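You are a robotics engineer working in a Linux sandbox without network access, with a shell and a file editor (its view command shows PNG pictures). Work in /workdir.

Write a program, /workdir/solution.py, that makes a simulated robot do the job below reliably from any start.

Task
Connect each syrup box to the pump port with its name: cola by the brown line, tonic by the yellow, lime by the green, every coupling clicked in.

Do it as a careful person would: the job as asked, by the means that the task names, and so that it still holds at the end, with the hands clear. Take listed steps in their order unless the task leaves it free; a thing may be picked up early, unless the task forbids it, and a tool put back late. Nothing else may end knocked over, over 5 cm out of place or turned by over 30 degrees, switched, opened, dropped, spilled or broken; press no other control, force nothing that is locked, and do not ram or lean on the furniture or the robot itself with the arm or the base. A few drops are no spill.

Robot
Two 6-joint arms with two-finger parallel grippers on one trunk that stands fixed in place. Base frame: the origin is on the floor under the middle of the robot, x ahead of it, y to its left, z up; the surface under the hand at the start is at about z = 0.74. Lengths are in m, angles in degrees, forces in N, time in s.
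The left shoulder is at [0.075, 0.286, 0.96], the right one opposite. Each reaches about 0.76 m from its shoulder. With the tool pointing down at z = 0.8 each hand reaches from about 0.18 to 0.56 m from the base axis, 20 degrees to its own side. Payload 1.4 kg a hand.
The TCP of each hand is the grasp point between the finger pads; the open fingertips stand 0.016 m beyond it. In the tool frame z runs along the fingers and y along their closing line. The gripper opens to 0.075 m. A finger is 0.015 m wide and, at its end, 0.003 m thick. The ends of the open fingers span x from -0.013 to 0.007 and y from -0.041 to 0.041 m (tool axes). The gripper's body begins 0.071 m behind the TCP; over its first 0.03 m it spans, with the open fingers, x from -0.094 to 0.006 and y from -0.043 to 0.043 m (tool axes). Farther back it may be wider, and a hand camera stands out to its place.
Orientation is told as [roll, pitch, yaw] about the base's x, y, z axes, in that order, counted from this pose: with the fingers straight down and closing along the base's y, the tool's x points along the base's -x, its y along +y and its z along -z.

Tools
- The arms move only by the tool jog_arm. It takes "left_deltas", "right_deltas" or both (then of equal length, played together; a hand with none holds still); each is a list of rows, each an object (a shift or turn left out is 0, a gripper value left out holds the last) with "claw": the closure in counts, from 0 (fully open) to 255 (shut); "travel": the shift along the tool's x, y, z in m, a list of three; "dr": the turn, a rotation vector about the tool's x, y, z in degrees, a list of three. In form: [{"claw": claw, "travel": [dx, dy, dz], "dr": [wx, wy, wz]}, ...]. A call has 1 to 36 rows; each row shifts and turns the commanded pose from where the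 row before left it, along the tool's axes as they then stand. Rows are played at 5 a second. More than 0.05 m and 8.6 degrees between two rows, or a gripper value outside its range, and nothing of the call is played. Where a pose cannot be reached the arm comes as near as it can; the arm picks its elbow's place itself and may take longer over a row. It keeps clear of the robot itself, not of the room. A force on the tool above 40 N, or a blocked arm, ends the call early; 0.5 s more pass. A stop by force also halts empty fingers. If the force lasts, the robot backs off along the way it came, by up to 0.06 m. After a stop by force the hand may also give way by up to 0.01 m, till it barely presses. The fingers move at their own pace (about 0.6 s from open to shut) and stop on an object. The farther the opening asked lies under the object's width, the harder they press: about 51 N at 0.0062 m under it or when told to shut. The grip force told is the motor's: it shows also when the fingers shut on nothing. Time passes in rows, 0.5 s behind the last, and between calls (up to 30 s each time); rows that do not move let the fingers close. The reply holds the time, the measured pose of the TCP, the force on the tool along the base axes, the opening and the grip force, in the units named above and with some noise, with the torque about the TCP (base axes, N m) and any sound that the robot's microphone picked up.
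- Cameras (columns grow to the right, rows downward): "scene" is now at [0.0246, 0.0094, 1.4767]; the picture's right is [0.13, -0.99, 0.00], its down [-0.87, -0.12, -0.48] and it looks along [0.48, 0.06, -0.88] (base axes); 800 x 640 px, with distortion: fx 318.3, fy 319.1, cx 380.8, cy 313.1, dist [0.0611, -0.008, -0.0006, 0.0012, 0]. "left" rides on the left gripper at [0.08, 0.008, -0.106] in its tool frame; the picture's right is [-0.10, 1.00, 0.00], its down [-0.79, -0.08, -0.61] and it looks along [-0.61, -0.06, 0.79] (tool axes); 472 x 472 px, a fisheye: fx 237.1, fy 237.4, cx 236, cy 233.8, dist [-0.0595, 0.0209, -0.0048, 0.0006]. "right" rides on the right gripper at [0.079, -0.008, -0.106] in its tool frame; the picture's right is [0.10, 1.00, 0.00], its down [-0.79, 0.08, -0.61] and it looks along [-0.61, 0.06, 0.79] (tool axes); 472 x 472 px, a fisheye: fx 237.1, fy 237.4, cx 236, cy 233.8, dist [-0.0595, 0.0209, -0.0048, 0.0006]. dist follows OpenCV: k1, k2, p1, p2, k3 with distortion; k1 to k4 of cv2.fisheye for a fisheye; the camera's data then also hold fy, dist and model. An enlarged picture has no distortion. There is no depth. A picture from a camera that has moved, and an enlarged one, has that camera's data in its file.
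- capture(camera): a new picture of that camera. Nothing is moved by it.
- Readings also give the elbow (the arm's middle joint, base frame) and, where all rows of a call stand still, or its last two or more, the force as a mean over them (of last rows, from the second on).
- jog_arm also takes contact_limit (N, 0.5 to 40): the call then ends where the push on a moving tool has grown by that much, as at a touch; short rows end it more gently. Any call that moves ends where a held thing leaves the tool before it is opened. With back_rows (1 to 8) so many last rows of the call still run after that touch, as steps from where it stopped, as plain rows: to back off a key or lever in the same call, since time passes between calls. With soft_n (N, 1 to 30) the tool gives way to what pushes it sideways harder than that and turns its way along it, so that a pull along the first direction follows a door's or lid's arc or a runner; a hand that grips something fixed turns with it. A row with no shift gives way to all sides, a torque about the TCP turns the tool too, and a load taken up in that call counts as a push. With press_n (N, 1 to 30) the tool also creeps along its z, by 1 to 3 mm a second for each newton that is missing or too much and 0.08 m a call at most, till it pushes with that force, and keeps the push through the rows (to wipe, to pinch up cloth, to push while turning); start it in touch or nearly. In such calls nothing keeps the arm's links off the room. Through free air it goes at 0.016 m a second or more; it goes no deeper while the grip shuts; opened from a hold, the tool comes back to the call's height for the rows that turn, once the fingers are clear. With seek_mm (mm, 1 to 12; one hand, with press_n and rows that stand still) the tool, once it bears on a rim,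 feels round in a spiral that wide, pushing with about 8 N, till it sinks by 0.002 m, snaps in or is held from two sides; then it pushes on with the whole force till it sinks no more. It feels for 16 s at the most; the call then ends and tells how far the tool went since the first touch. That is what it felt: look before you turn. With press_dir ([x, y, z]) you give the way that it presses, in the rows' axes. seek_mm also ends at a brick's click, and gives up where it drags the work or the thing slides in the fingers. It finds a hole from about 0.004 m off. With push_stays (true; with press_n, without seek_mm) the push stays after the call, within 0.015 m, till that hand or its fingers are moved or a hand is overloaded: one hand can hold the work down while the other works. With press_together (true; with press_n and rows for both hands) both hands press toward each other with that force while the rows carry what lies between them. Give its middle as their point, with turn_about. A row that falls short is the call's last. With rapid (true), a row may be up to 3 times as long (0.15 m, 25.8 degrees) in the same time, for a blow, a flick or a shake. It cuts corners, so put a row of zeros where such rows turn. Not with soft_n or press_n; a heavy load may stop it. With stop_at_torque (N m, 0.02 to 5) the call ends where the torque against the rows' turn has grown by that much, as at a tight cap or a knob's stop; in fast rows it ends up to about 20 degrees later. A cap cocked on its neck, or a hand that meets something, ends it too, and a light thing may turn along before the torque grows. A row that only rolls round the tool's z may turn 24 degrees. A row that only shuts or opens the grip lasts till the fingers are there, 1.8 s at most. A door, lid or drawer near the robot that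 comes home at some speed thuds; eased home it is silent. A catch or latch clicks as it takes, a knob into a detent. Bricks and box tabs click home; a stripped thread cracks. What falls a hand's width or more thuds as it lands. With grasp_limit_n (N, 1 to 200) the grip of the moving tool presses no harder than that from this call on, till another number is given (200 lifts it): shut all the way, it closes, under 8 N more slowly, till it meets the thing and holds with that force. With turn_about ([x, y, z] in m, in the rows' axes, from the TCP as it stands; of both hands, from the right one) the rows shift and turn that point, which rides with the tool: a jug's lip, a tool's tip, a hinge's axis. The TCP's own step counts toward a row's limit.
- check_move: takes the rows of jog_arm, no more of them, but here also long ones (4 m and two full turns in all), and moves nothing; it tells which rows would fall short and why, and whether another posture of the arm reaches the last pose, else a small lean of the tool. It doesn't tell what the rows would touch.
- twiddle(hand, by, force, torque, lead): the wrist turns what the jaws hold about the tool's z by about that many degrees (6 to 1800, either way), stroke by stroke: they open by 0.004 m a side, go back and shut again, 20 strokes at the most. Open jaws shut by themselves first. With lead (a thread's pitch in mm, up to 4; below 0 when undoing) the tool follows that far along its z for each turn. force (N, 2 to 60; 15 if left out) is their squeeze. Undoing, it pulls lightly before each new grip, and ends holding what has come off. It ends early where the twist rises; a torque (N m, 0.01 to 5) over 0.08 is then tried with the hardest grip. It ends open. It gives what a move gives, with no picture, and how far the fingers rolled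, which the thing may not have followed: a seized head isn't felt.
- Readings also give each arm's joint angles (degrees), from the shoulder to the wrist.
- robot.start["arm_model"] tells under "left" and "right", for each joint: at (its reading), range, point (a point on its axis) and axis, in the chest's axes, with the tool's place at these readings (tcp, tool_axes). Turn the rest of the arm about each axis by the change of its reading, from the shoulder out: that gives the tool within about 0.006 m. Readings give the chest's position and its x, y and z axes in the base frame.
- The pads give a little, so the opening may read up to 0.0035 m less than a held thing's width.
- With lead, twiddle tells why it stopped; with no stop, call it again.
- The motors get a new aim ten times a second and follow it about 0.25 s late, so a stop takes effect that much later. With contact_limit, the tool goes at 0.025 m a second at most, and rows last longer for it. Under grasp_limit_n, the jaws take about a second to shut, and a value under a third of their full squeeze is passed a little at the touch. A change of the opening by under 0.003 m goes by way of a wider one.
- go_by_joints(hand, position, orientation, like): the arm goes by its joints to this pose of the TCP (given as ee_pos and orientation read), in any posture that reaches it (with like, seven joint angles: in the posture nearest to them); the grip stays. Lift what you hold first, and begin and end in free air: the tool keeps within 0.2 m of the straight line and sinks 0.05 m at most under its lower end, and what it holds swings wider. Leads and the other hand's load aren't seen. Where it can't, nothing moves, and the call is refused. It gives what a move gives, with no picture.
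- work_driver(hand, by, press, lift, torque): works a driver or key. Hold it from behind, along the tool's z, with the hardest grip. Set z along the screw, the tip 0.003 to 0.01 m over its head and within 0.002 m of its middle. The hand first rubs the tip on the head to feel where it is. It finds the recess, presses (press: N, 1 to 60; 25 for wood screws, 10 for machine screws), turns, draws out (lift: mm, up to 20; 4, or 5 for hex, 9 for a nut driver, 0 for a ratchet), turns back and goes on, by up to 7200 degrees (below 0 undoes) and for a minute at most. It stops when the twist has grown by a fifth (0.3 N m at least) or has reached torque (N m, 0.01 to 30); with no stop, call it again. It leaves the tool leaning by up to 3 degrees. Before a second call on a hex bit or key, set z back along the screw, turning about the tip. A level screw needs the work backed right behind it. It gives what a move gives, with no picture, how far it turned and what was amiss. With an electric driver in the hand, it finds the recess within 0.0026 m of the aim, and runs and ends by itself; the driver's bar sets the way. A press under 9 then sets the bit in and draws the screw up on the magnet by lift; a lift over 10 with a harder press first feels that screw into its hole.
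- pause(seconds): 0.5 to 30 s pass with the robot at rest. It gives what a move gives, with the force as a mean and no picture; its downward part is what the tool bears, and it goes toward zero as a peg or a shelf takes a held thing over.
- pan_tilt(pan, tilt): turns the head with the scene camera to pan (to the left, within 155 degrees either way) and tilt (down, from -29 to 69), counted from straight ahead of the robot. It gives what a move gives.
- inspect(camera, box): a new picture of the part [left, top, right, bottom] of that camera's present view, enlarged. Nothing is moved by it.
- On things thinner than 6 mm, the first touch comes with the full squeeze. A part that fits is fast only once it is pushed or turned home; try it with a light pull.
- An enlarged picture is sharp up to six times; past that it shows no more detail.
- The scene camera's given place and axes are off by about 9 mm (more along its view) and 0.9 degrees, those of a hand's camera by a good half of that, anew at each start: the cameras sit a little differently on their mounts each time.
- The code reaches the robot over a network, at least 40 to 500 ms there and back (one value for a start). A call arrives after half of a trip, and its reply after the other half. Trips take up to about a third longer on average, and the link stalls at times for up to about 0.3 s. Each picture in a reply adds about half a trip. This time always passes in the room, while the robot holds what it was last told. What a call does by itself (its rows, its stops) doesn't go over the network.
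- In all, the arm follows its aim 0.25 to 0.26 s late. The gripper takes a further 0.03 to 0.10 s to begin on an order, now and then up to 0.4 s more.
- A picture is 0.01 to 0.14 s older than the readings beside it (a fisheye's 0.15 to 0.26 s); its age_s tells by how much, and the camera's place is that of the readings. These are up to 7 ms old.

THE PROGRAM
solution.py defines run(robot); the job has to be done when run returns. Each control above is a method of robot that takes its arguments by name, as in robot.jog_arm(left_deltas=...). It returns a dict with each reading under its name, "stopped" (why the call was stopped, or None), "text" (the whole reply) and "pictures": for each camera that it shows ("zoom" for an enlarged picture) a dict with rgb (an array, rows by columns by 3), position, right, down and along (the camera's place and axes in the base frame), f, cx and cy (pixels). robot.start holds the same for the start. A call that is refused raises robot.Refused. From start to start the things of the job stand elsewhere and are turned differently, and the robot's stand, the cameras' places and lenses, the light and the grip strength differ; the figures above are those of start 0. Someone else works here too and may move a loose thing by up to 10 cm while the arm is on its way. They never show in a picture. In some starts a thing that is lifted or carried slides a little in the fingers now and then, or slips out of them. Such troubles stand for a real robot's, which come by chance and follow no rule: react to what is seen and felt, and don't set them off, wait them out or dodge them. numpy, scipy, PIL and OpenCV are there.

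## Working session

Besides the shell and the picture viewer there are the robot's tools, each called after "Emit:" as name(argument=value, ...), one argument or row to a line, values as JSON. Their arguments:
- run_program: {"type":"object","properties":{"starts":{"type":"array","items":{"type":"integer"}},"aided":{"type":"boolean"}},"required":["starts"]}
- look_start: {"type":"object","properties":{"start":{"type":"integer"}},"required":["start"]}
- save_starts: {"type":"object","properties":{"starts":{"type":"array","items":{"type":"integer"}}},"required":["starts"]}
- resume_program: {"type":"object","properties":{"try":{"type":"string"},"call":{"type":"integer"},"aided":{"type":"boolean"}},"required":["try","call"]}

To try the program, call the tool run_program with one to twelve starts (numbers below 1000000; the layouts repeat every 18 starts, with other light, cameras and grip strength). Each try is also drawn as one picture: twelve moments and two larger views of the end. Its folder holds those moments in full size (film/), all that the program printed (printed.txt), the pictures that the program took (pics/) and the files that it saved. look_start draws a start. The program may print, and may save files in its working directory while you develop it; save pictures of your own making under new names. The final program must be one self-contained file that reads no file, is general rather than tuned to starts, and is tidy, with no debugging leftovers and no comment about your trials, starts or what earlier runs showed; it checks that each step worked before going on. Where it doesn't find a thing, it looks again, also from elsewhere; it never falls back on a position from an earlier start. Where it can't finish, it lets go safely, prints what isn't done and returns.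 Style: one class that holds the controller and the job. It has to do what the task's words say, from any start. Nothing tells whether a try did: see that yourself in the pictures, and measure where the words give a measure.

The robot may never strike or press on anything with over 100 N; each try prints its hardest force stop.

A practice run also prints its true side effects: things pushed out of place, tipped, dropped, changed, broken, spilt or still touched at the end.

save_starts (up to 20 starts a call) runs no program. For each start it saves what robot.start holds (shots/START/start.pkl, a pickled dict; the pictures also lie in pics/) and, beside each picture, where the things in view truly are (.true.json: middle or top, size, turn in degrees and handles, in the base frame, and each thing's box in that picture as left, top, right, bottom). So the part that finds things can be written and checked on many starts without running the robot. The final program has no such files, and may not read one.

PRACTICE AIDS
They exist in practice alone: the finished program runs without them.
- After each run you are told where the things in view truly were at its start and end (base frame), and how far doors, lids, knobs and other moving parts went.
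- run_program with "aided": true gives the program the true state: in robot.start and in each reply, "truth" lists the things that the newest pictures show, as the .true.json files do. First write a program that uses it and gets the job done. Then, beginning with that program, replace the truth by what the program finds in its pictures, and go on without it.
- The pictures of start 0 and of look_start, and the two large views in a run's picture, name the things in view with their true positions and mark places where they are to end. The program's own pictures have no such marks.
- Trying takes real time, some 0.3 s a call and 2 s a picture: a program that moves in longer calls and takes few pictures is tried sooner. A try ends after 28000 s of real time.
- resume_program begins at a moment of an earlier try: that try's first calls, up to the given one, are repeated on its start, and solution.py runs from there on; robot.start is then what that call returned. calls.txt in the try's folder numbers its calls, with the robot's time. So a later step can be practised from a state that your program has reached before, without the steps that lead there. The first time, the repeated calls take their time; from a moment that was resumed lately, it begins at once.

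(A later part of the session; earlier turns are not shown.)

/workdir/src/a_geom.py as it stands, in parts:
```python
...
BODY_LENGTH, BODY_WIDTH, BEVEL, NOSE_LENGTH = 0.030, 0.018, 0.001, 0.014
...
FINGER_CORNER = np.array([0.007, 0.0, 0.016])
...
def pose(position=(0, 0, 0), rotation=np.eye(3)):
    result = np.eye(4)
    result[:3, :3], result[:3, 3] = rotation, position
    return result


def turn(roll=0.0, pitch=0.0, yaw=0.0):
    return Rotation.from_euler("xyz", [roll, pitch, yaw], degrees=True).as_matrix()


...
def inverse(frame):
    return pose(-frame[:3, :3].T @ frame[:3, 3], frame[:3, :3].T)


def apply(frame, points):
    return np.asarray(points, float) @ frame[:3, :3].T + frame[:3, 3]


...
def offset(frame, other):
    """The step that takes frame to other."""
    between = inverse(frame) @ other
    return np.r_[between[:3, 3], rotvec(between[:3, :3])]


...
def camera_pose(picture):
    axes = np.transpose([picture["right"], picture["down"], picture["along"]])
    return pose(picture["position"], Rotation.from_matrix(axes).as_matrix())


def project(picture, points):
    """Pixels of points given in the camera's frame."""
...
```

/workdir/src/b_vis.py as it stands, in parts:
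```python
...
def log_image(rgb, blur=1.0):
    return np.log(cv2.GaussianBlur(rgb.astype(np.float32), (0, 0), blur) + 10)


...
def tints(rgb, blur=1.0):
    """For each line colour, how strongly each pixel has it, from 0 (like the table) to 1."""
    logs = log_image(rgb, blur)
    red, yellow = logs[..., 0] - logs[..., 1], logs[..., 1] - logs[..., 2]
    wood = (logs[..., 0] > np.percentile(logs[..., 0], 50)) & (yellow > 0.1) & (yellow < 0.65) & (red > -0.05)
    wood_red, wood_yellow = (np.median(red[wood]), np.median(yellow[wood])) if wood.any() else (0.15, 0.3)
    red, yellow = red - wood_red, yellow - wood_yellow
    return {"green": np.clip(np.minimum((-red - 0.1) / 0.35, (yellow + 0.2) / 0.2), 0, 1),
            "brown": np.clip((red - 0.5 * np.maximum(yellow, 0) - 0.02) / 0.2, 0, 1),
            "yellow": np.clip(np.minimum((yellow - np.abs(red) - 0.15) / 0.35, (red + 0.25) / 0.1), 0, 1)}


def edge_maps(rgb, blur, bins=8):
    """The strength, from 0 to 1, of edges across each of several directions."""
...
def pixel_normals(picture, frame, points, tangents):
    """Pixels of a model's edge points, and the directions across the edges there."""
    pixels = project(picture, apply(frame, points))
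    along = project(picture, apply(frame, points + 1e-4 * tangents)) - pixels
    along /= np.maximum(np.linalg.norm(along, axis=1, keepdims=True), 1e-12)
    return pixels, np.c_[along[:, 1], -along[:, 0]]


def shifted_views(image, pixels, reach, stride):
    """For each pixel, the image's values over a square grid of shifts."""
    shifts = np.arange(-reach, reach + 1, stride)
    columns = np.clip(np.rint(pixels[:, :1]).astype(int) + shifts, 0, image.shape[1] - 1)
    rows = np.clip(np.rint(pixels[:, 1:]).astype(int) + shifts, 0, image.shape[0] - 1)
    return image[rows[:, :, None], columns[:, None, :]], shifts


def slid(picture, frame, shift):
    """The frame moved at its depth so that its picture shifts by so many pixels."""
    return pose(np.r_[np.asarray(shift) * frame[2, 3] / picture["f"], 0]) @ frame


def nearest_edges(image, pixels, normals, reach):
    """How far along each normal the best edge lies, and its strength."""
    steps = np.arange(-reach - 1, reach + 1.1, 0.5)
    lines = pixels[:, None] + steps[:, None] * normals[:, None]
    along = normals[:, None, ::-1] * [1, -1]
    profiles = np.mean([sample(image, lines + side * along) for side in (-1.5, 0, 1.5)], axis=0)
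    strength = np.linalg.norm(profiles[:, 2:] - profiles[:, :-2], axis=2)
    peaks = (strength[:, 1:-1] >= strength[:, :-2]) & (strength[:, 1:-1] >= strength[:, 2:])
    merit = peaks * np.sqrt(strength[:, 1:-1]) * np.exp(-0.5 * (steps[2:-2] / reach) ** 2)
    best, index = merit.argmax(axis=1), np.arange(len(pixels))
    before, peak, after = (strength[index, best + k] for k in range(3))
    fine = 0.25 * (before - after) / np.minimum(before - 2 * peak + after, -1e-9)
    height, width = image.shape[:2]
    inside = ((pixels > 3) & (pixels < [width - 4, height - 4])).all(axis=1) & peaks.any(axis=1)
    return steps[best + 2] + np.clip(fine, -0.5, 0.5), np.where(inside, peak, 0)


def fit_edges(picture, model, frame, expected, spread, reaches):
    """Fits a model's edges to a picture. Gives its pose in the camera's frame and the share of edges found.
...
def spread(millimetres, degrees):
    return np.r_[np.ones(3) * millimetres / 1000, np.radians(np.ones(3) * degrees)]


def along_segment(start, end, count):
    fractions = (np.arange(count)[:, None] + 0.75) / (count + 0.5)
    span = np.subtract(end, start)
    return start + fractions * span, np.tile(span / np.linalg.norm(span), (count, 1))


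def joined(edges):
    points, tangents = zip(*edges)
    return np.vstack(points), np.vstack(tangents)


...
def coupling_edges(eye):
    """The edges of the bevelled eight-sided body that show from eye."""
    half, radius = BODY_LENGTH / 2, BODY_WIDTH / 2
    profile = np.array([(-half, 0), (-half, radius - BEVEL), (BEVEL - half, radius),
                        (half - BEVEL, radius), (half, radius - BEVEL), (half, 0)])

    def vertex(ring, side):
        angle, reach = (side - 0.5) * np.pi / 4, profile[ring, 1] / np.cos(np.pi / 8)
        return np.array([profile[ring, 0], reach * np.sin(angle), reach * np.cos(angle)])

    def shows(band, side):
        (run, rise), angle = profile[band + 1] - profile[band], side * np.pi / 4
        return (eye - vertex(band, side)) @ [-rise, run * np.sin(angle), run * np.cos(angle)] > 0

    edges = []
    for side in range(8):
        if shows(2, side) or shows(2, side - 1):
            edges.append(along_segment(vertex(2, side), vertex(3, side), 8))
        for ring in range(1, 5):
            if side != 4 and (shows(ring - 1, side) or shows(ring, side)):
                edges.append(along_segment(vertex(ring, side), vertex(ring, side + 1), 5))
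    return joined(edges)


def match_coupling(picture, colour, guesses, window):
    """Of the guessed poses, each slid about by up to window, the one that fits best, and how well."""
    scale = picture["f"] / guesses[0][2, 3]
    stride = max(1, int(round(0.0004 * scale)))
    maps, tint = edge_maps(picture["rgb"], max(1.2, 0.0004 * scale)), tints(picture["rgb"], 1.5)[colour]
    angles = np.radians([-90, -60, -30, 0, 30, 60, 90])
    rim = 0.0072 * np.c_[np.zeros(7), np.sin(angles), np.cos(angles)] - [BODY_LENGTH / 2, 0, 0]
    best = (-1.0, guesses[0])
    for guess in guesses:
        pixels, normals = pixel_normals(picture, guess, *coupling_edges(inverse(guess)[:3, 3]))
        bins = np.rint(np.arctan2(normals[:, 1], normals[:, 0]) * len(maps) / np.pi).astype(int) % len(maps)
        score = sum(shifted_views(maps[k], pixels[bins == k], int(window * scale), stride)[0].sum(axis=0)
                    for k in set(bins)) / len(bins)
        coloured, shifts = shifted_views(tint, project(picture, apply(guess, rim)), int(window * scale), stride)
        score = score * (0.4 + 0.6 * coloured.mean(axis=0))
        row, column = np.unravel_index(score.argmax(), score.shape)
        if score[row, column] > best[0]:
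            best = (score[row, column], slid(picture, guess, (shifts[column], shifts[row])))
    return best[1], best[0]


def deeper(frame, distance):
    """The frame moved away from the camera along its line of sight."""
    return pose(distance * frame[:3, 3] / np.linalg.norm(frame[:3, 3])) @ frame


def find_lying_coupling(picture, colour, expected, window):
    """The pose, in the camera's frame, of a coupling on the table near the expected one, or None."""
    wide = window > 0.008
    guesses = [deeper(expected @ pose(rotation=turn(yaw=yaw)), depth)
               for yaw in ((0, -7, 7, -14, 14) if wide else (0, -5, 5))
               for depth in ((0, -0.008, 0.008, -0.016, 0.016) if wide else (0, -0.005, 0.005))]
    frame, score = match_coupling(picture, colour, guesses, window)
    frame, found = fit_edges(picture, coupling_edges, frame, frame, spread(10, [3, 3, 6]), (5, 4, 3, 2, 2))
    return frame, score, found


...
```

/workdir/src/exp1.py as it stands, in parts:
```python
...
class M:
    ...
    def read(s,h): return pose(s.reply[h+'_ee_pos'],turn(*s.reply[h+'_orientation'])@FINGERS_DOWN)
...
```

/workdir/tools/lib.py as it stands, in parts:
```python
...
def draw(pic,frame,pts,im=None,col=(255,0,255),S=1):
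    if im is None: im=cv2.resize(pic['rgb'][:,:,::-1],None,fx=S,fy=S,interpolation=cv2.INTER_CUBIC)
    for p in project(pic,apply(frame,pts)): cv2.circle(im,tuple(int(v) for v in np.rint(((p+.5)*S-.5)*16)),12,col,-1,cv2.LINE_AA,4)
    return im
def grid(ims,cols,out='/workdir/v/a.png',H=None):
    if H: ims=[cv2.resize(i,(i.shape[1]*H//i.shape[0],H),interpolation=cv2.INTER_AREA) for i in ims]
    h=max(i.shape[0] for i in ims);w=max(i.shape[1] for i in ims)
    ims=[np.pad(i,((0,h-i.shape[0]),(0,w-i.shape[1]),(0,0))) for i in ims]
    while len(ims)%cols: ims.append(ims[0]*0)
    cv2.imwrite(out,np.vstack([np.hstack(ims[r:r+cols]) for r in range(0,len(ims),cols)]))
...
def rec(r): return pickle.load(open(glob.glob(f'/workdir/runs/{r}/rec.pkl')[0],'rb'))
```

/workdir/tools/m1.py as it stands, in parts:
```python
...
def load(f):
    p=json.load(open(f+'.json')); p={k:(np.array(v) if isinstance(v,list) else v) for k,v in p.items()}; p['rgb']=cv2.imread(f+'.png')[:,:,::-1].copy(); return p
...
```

View /workdir/v/a.png

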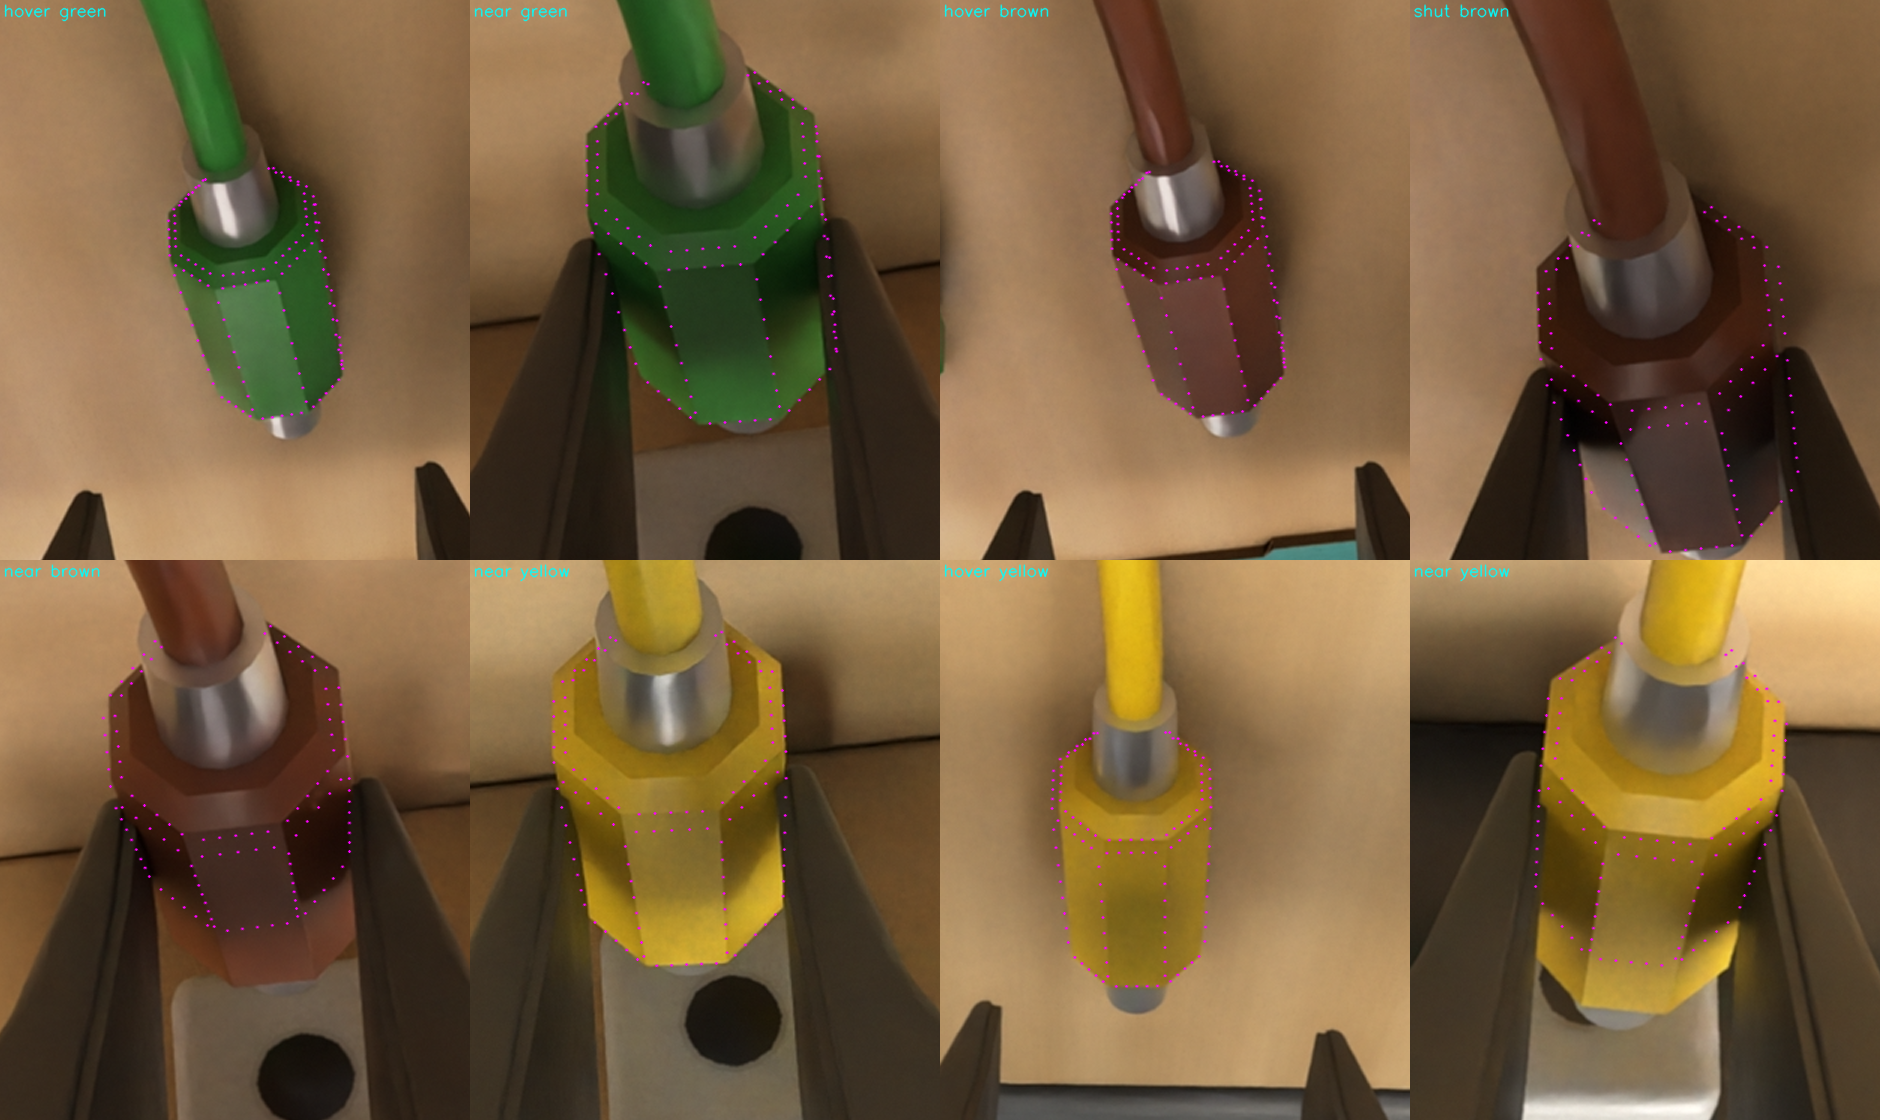

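```bash
cd /workdir; python3 - <<'E'
import re
s=open('src/b_vis.py').read()
s=s.replace('''    logs = log_image(rgb, blur)
    down, right = np.gradient(logs, axis=(0, 1))''','''    down, right = np.gradient(log_image(rgb, blur) - log_image(rgb, 3 * blur), axis=(0, 1))''')
open('src/b_vis.py','w').write(s)
E
cat > tools/t2.py <<'E'
exec(open('tools/lib.py').read())
fits=pickle.load(open('v/fits.pkl','rb'))
fits=[(p,f) for p,f in fits if 700<p['f']<1000 or (p['f']>1000 and f[2,3]>.13 and abs(f[0,3])>.003)][:16]
print(len(fits))
def ev():
    return np.mean([fit_edges(p,coupling_edges,f,f,spread(10,5),(4,3,2,2))[1] for p,f in fits])
for BEVEL in (.0015,.002,.0025):
    print(BEVEL,[(L,round(ev(),3)) for L in (.028,.029,.030,.031,.032,.033,.034) for BODY_LENGTH in [L] if not globals().update(BODY_LENGTH=L)])
E
python3 tools/t2.py | sed 's/np.float64//g'
```

```text
15
0.0015 [(0.028, np.float32(0.508)), (0.029, np.float32(0.535)), (0.03, np.float32(0.539)), (0.031, np.float32(0.572)), (0.032, np.float32(0.63)), (0.033, np.float32(0.604)), (0.034, np.float32(0.608))]
0.002 [(0.028, np.float32(0.505)), (0.029, np.float32(0.548)), (0.03, np.float32(0.627)), (0.031, np.float32(0.689)), (0.032, np.float32(0.715)), (0.033, np.float32(0.774)), (0.034, np.float32(0.748))]
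0.0025 [(0.028, np.float32(0.445)), (0.029, np.float32(0.47)), (0.03, np.float32(0.508)), (0.031, np.float32(0.554)), (0.032, np.float32(0.575)), (0.033, np.float32(0.566)), (0.034, np.float32(0.594))]
```

```bash
cd /workdir; sed -i 's/^BODY_LENGTH, BODY_WIDTH, BEVEL, NOSE_LENGTH = .*/BODY_LENGTH, BODY_WIDTH, BEVEL, NOSE_LENGTH = 0.033, 0.018, 0.002, 0.014/' src/a_geom.py
python3 tools/t1.py | sed 's/  */ /g' | grep -v 'hover\|down'; cp v/a.png v/b.png
cat > tools/t3.py <<'E'
exec(open('tools/lib.py').read())
import json
def load(f):
    p=json.load(open(f+'.json')); p={k:(np.array(v) if isinstance(v,list) else v) for k,v in p.items()}; p['rgb']=cv2.imread(f+'.png')[:,:,::-1].copy(); return p
ims=[]
for f,col,c,yaw,box in [('runs/003_start10/pics/023_zoom','yellow',[.33,.334,.749],94,(100,160,420,400)),('runs/003_start10/pics/082_zoom','green',[.471,-.223,.749],-93,(300,0,472,240))]:
    p=load(f); exp=inverse(camera_pose(p))@pose(c,turn(yaw=yaw))
    for BODY_LENGTH in (.032,.0325,.034,.033):
        fr,s=match_coupling(p,col,[deeper(exp@pose(rotation=turn(yaw=y,roll=r)),d) for y in(-4,0,4) for r in(-5,0,5) for d in(-.01,-.005,0,.005,.01)],.02)
        fr,fd=fit_edges(p,coupling_edges,fr,fr,spread(10,6),(5,4,3,2,2)); print(BODY_LENGTH,s,fd)
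    a=np.linspace(0,6.28,24); ring=lambda x,r:np.c_[a*0+x,r*np.sin(a),r*np.cos(a)]
    im=draw(p,fr,coupling_edges(inverse(fr)[:3,3])[0],S=3)
    draw(p,fr,np.vstack([ring(.0165,.0045),ring(.0285,.0045),ring(.0305,.003),ring(-.0265,.005)]),im,(0,0,255),S=3)
    ims.append(im[box[1]*3:box[3]*3,box[0]*3:box[2]*3])
cv2.imwrite('v/a.png',np.hstack(ims))
E
python3 tools/t3.py
```

```text
t0 4 shut green l 0.54 0.82 [-3. -1. 22.7] [ 1.4 28.4 1. ] tip [-28.5 -0.5 36.4] 0.4s
t0 5 far green l 0.49 0.81 [-4. 1.4 23.5] [ 1. 28.4 0.9] tip [-29.5 1.8 37.3] 0.4s
t0 6 far45 green l 0.55 0.84 [-3.7 1.5 23. ] [ 1.7 28.3 1.5] tip [-29.2 2.2 36.7] 0.4s
t0 7 near green l 0.52 0.87 [-3.6 1.6 22.9] [ 1.7 28.2 1.5] tip [-29.1 2.3 36.6] 0.4s
t0 18 shut brown l 0.45 0.58 [-1.2 -1.7 20.3] [-0.6 28.5 1. ] tip [-26.7 -1.3 34.1] 0.3s
t0 19 far brown l 0.45 0.79 [-2.8 1.4 21.9] [ 0.6 28.1 3.2] tip [-28.4 2.8 35.5] 0.3s
t0 20 far45 brown l 0.47 0.82 [-2.6 1.5 21.6] [ 0.9 28.2 3.3] tip [-28.1 3. 35.3] 0.3s
t0 21 near brown l 0.48 0.84 [-2.5 1.5 21.2] [ 0.7 28.4 2.8] tip [-28. 2.7 34.9] 0.4s
t0 32 shut yellow l 0.56 0.84 [-3.4 -1.1 18.3] [-0.7 28.8 0.5] tip [-28.8 -0.9 32.3] 0.5s
t0 33 far yellow l 0.50 0.82 [-4.5 1.2 18.7] [-0.6 28.5 0.7] tip [-30. 1.5 32.5] 0.4s
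t0 34 far45 yellow l 0.55 0.81 [-4.5 1.2 18.7] [-0.5 28.6 0.7] tip [-30. 1.5 32.5] 0.4s
t0 35 near yellow l 0.59 0.84 [-4.5 1.3 18.4] [-0.4 28.6 0.5] tip [-29.9 1.5 32.3] 0.4s
13 32 shut yellow l 0.49 0.70 [-1.1 0.3 22.7] [ 1.2 30.2 -1.6] tip [-26.1 -0.4 37.3] 0.5s
13 33 far yellow l 0.53 0.88 [-3.4 -1.3 23.7] [ 0.9 28.6 -2.2] tip [-28.8 -2.3 37.5] 0.4s
13 34 far45 yellow l 0.59 0.86 [-3. -1.3 23.1] [ 0.3 28.9 -2.3] tip [-28.3 -2.3 37.1] 0.4s
13 35 near yellow l 0.60 0.85 [-2.6 -1.5 23.1] [ 0.3 29. -2.3] tip [-28. -2.5 37.1] 0.3s
13 39 shut yellow r 0.50 0.77 [-2.8 -0.6 16.8] [ 0.8 24.1 -0.9] tip [-29.2 -1. 28.7] 0.4s
13 40 far yellow r 0.48 0.81 [-2.3 -0.1 16.4] [ 0.6 23.7 -1. ] tip [-28.9 -0.6 28. ] 0.3s
13 41 far45 yellow r 0.55 0.81 [-2.4 0. 16.4] [ 0.7 23.8 -1. ] tip [-29. -0.5 28.2] 0.4s
13 42 near yellow r 0.54 0.79 [-2.3 0. 16.2] [ 0.8 24. -0.8] tip [-28.8 -0.3 28. ] 0.4s
0.032 0.3198824443849218 0.59799
0.0325 0.3594246424409588 0.5885967
0.034 0.2863364456078865 0.7816095
0.033 0.3678952507404803 0.6414059
0.032 0.4573538975027987 0.67416286
0.0325 0.45396533489462476 0.6646431
0.034 0.464254431198057 0.7660579
0.033 0.4471757496072789 0.66166604
```

View /workdir/v/a.png

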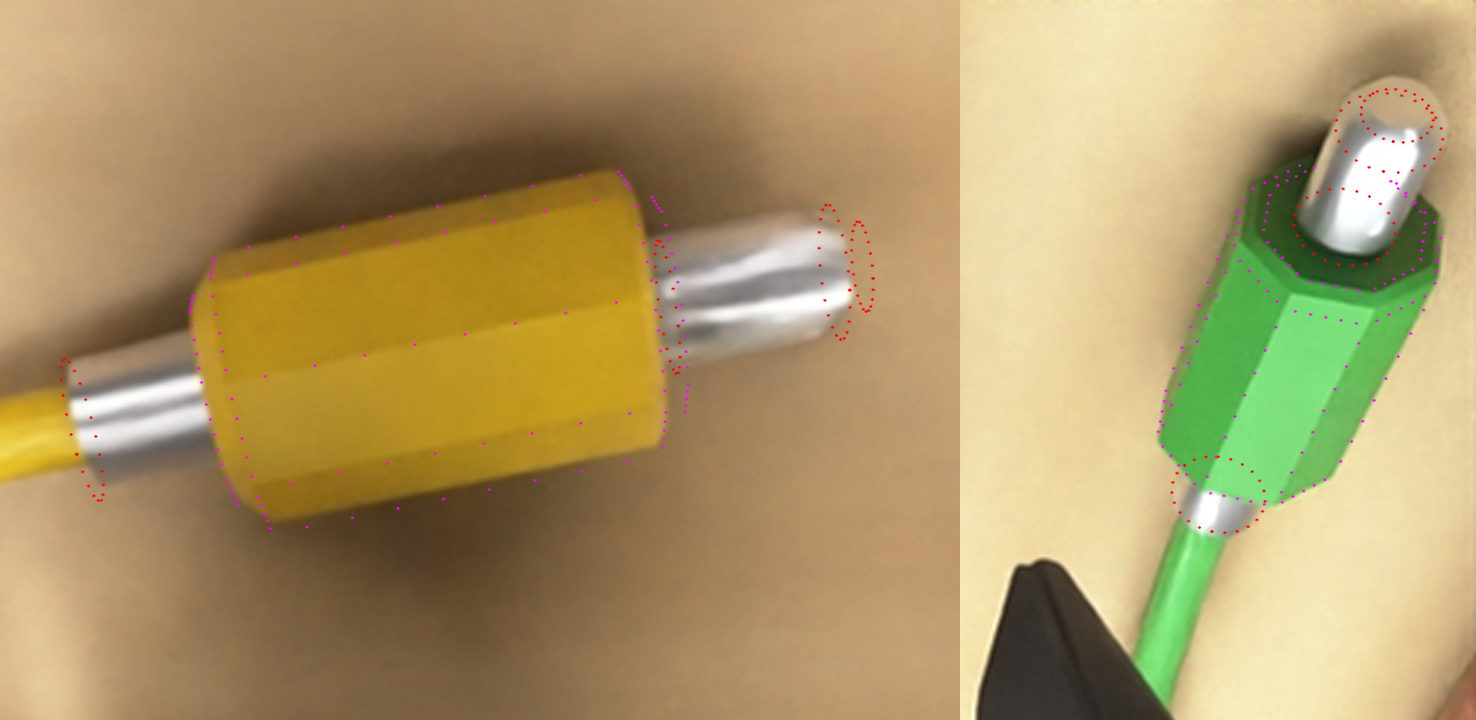

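```bash
cd /workdir; python3 - <<'E'
s=open('src/a_geom.py').read()
s=s.replace("BODY_LENGTH, BODY_WIDTH, BEVEL, NOSE_LENGTH = 0.033, 0.018, 0.002, 0.014","BODY_LENGTH, BODY_WIDTH, NOSE_LENGTH = 0.032, 0.018, 0.014\nREAR_BEVEL, FRONT_BEVEL = 0.002, 0.001")
open('src/a_geom.py','w').write(s)
s=open('src/b_vis.py').read()
s=s.replace('''    profile = np.array([(-half, 0), (-half, radius - BEVEL), (BEVEL - half, radius),
                        (half - BEVEL, radius), (half, radius - BEVEL), (half, 0)])''','''    profile = np.array([(-half, 0), (-half, radius - REAR_BEVEL), (REAR_BEVEL - half, radius),
                        (half - FRONT_BEVEL, radius), (half, radius - FRONT_BEVEL), (half, 0)])''')
a=s.index('def match_coupling'); b=s.index('def deeper'); c=s.index('def find_lying')
match='''def match_edges(picture, model, guesses, window, tint=None, tinted=None):
    """Of the guessed poses, each slid about by up to window, the one whose edges fit best, and how well.

    With tint, a pose counts for more where that picture is bright at the model's tinted points.
    """
    scale = picture["f"] / guesses[0][2, 3]
    reach, stride = int(window * scale), max(1, int(round(0.0004 * scale)))
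    maps = edge_maps(picture["rgb"], max(1.2, 0.0003 * scale))
    edges = model(inverse(guesses[0])[:3, 3])
    best = (guesses[0], -1.0)
    for guess in guesses:
        pixels, normals = pixel_normals(picture, guess, *edges)
        bins = np.rint(np.arctan2(normals[:, 1], normals[:, 0]) * len(maps) / np.pi).astype(int) % len(maps)
        score = sum(shifted_views(maps[k], pixels[bins == k], reach, stride).sum(axis=0) for k in set(bins)) / len(bins)
        if tint is not None:
            score *= 0.4 + 0.6 * shifted_views(tint, project(picture, apply(guess, tinted)), reach, stride).mean(axis=0)
        row, column = np.unravel_index(score.argmax(), score.shape)
        if score[row, column] > best[1]:
            best = (slid(picture, guess, stride * np.array([column, row]) - reach), score[row, column])
    return best


'''
deeper=s[b:c]
s=s[:a]+'''def match_coupling(picture, colour, guesses, window):
    angles = np.radians([-90, -60, -30, 0, 30, 60, 90])
    rear_face = 0.0068 * np.c_[np.zeros(7), np.sin(angles), np.cos(angles)] - [BODY_LENGTH / 2, 0, 0]
    return match_edges(picture, coupling_edges, guesses, window, tints(picture["rgb"], 1.5)[colour], rear_face)


'''+s[c:]
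s=s.replace('def nearest_edges',deeper+match+'def nearest_edges')
s=s.replace("return image[rows[:, :, None], columns[:, None, :]], shifts","return image[rows[:, :, None], columns[:, None, :]]")
s+='''# ---------------------------------------------------------------- the fingers, seen from their hand

FP=[0.003,0.0062,0.005,0.032]
def finger_edges(width):
    """The outline of both fingertips in the tool's frame."""
    edges = []
    for side in (1, -1):
        inner = side * width / 2
        corner, tip = np.array([0.007, inner, 0.016]), np.array([0.007 - 0.011, inner, 0.016])
        outer = corner + [0, side * FP[0], 0]
        edges += [along_segment(corner + [0, 0.2 * side * FP[0], 0], outer - [0, 0.2 * side * FP[0], 0], 6), along_segment(corner, tip, 6),
                  along_segment(tip, tip + [-FP[3], 0, -0.03], 10),
                  along_segment(outer, outer + [0, side * FP[2], -0.02], 10)]
    return joined(edges)


'''
open('src/b_vis.py','w').write(s)
E
cat > tools/t4.py <<'E'
exec(open('tools/lib.py').read())
ims=[]
for run in ('007_start0','007_start13'):
    R=rec(run)
    for i,r in enumerate(R):
        if r['tag'].split()[0] not in('open','hover') or i>10: continue
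        pic=r['pic']; exp=inverse(camera_pose(pic))@r['tool']; m=lambda eye:finger_edges(r['width'])
        f,s=match_edges(pic,m,[deeper(exp,d) for d in np.arange(-.012,.0121,.002)],.008)
        f,fd=fit_edges(pic,m,f,f,spread(5,.3),(4,3,2,2))
        print(run,i,r['tag'],r['width'],s,fd,offset(exp,f)*[1e3,1e3,1e3,57,57,57])
        if i in (2,9):
            im=draw(pic,f,m(0)[0],S=3); c=(project(pic,apply(f,FINGER_CORNER))[0]*3).astype(int); ims.append(im[c[1]-80:c[1]+260,c[0]-480:c[0]+480])
grid(ims,2)
E
python3 tools/t4.py
```

```text
007_start0 1 open green 0.0753 0.6340751498961739 0.45676202 [-3.709  -1.2353 -0.7551  0.0532  0.0069 -0.0663]
007_start0 2 hover green 0.0362 0.6463582057369519 0.4523856 [-2.869  -0.8858 -0.3066 -0.0164  0.0077 -0.0062]
007_start0 8 open green 0.0748 0.5852343208593482 0.6055676 [-1.4903 -2.7781  3.6663  0.0324 -0.0075 -0.041 ]
007_start0 9 hover green 0.0359 0.6088988891797451 0.42199036 [-1.7008 -2.805   3.8505  0.0073 -0.0009 -0.0208]
007_start13 1 open green 0.075 0.6257200707052264 0.4457989 [-2.1722  0.4087 -1.8601  0.0058  0.0116 -0.0286]
007_start13 2 hover green 0.0362 0.6389048165448761 0.4455806 [-1.1049  0.6272 -1.0792  0.025  -0.0014 -0.0339]
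007_start13 8 open green 0.075 0.576003989606544 0.58210677 [-2.03   -0.7157 -1.1272  0.0173 -0.0183 -0.0288]
007_start13 9 hover green 0.0359 0.5379032531432679 0.43479288 [-1.8614 -0.7545 -1.5687  0.0088 -0.0015 -0.0085]
```

View /workdir/v/a.png

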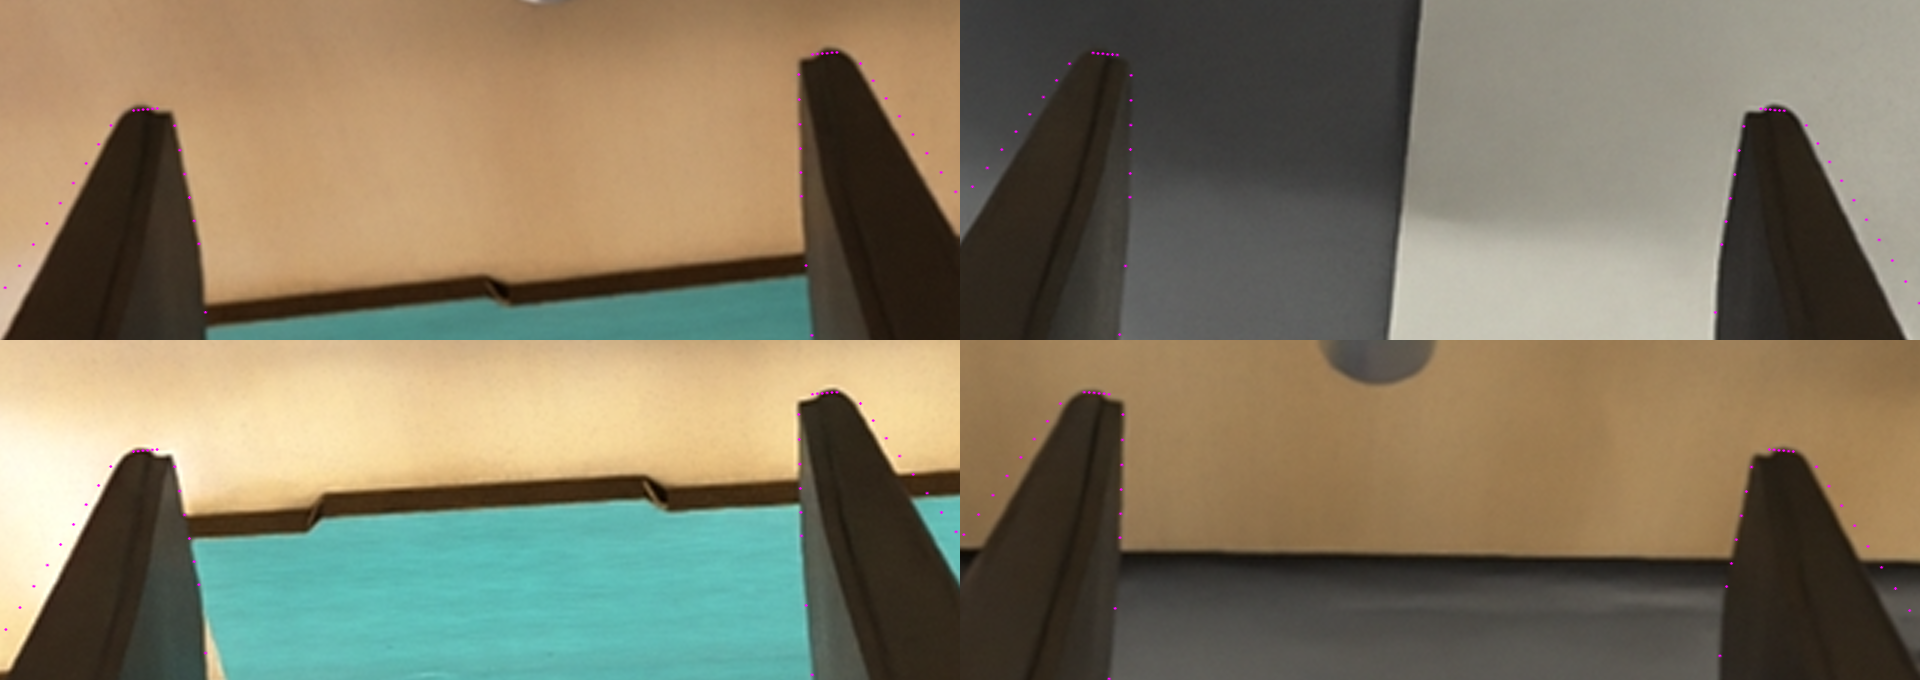

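```bash
cd /workdir && ls && cat src/a_geom.py
```

```text
pics
runs
shots
solution.py
src
start0
tools
v
"""Connects the three syrup boxes to the pump ports of the same name."""
import itertools
from types import SimpleNamespace

import cv2
import numpy as np
from scipy import ndimage
from scipy.optimize import least_squares
from scipy.spatial.transform import Rotation

HANDS = ("left", "right")
LINES = {"LIME": "green", "COLA": "brown", "TONIC": "yellow"}
TABLE = 0.74

# The coupling, in its own frame: x toward the nose, z up, origin in the middle of the eight-sided body.
BODY_LENGTH, BODY_WIDTH, NOSE_LENGTH = 0.032, 0.018, 0.014
REAR_BEVEL, FRONT_BEVEL = 0.002, 0.001
# A port, in its own frame: x into the hole, z up, origin in the hole's mouth.
HOLE_HEIGHT, HOLE_RADIUS, BLOCK_WIDTH, BLOCK_DEPTH = 0.040, 0.005, 0.028, 0.022

FINGER_CORNER = np.array([0.007, 0.0, 0.016])
JOINTS = [0, 1, 3, 4, 5, 6]
STIFFNESS = np.array([80.0, 80.0, 80.0, 10.0, 10.0, 10.0])
FRICTION_LAG = np.radians([0.25, 1.15, 0.6, 0.7, 0.65, 0.6])
FINGERS_DOWN = np.diag([-1.0, 1.0, -1.0])


# ---------------------------------------------------------------- poses and kinematics

def pose(position=(0, 0, 0), rotation=np.eye(3)):
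    result = np.eye(4)
    result[:3, :3], result[:3, 3] = rotation, position
    return result


def turn(roll=0.0, pitch=0.0, yaw=0.0):
    return Rotation.from_euler("xyz", [roll, pitch, yaw], degrees=True).as_matrix()


def rodrigues(vector):
    return cv2.Rodrigues(np.asarray(vector, float))[0]


def rotvec(rotation):
    return Rotation.from_matrix(rotation).as_rotvec()


def inverse(frame):
    return pose(-frame[:3, :3].T @ frame[:3, 3], frame[:3, :3].T)


def apply(frame, points):
    return np.asarray(points, float) @ frame[:3, :3].T + frame[:3, 3]


def nudged(frame, step):
    """The frame shifted by step[:3] and turned by step[3:], both in its own axes."""
    return frame @ pose(step[:3], rodrigues(step[3:]))


def offset(frame, other):
    """The step that takes frame to other."""
    between = inverse(frame) @ other
    return np.r_[between[:3, 3], rotvec(between[:3, :3])]


def heading(frame):
    return np.degrees(np.arctan2(frame[1, 0], frame[0, 0]))


def tool_pose(position, tilt=0.0, yaw=0.0):
    """Fingers down, then leant forward by tilt, then turned by yaw."""
    return pose(position, turn(0, -tilt, yaw) @ FINGERS_DOWN)


def arm_chain(start, hand):
    model = start["arm_model"][hand]
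    chest = pose(start["chest position"], np.transpose(start["chest axes"]))
    axes = np.array(model["axis"])[JOINTS] @ chest[:3, :3].T
    tool = Rotation.from_matrix(chest[:3, :3] @ np.transpose(model["tool_axes"])).as_matrix()
    return SimpleNamespace(rest=np.radians(model["at"])[JOINTS], limits=np.radians(model["range"])[JOINTS],
                           points=apply(chest, model["point"])[JOINTS], tool=pose(apply(chest, model["tcp"]), tool),
                           axes=axes / np.linalg.norm(axes, axis=1, keepdims=True))


def forward(chain, joints):
    """The tool's pose and Jacobian."""
    frame, axes, points = np.eye(4), [], []
    for axis, point, angle in zip(chain.axes, chain.points, joints - chain.rest):
        axes.append(frame[:3, :3] @ axis)
        points.append(apply(frame, point))
        rotation = rodrigues(axis * angle)
        frame = frame @ pose(point - rotation @ point, rotation)
    frame = frame @ chain.tool
    return frame, np.hstack([np.cross(axes, frame[:3, 3] - np.array(points)), axes]).T


def solve_joints(chain, goal, joints):
    """The joint angles near the given ones that put the tool at goal, or None."""
    weights = np.array([1, 1, 1, 0.2, 0.2, 0.2])
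    for _ in range(60):
        frame, jacobian = forward(chain, joints)
        error = weights * np.r_[goal[:3, 3] - frame[:3, 3], rotvec(goal[:3, :3] @ frame[:3, :3].T)]
        if np.abs(error).max() < 1e-5:
            return joints
        jacobian = jacobian * weights[:, None]
        step = np.linalg.solve(jacobian.T @ jacobian + 1e-5 * np.eye(6), jacobian.T @ error)
        joints = joints + step * min(1.0, 0.4 / np.abs(step).max())
    return None


# ---------------------------------------------------------------- cameras

def camera_pose(picture):
    axes = np.transpose([picture["right"], picture["down"], picture["along"]])
    return pose(picture["position"], Rotation.from_matrix(axes).as_matrix())


def project(picture, points):
    """Pixels of points given in the camera's frame."""
    points = np.reshape(points, (-1, 3))
    focal = np.array([picture["f"], picture.get("fy", picture["f"])])
    k = picture.get("dist")
    if picture.get("model") == "fisheye":
        radius = np.maximum(np.hypot(points[:, 0], points[:, 1]), 1e-9)
        angle = np.arctan2(radius, points[:, 2])
        plane = points[:, :2] * (angle * np.polyval([*k[::-1], 1], angle ** 2) / radius)[:, None]
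    else:
        plane = points[:, :2] / np.maximum(points[:, 2:], 1e-3)
        if k is not None:
            x, y = np.clip(plane, -2, 2).T
            square = x * x + y * y
            radial = np.polyval([k[4], k[1], k[0], 1], square)
            plane = np.c_[x * radial + 2 * k[2] * x * y + k[3] * (square + 2 * x * x),
                          y * radial + 2 * k[3] * x * y + k[2] * (square + 2 * y * y)]
    return plane * focal + [picture["cx"], picture["cy"]]


def rays(picture, pixels):
    """Lines of sight, in the camera's frame, through pixels of an enlarged picture."""
    plane = (np.reshape(pixels, (-1, 2)) - [picture["cx"], picture["cy"]]) / picture["f"]
    return np.c_[plane, np.ones(len(plane))]


def on_level(picture, pixels, height):
    """Where the lines of sight through pixels of an enlarged picture meet a level plane."""
    camera = camera_pose(picture)
    lines = rays(picture, pixels) @ camera[:3, :3].T
    return camera[:3, 3] + lines * (height - camera[2, 3]) / lines[:, 2:]
```

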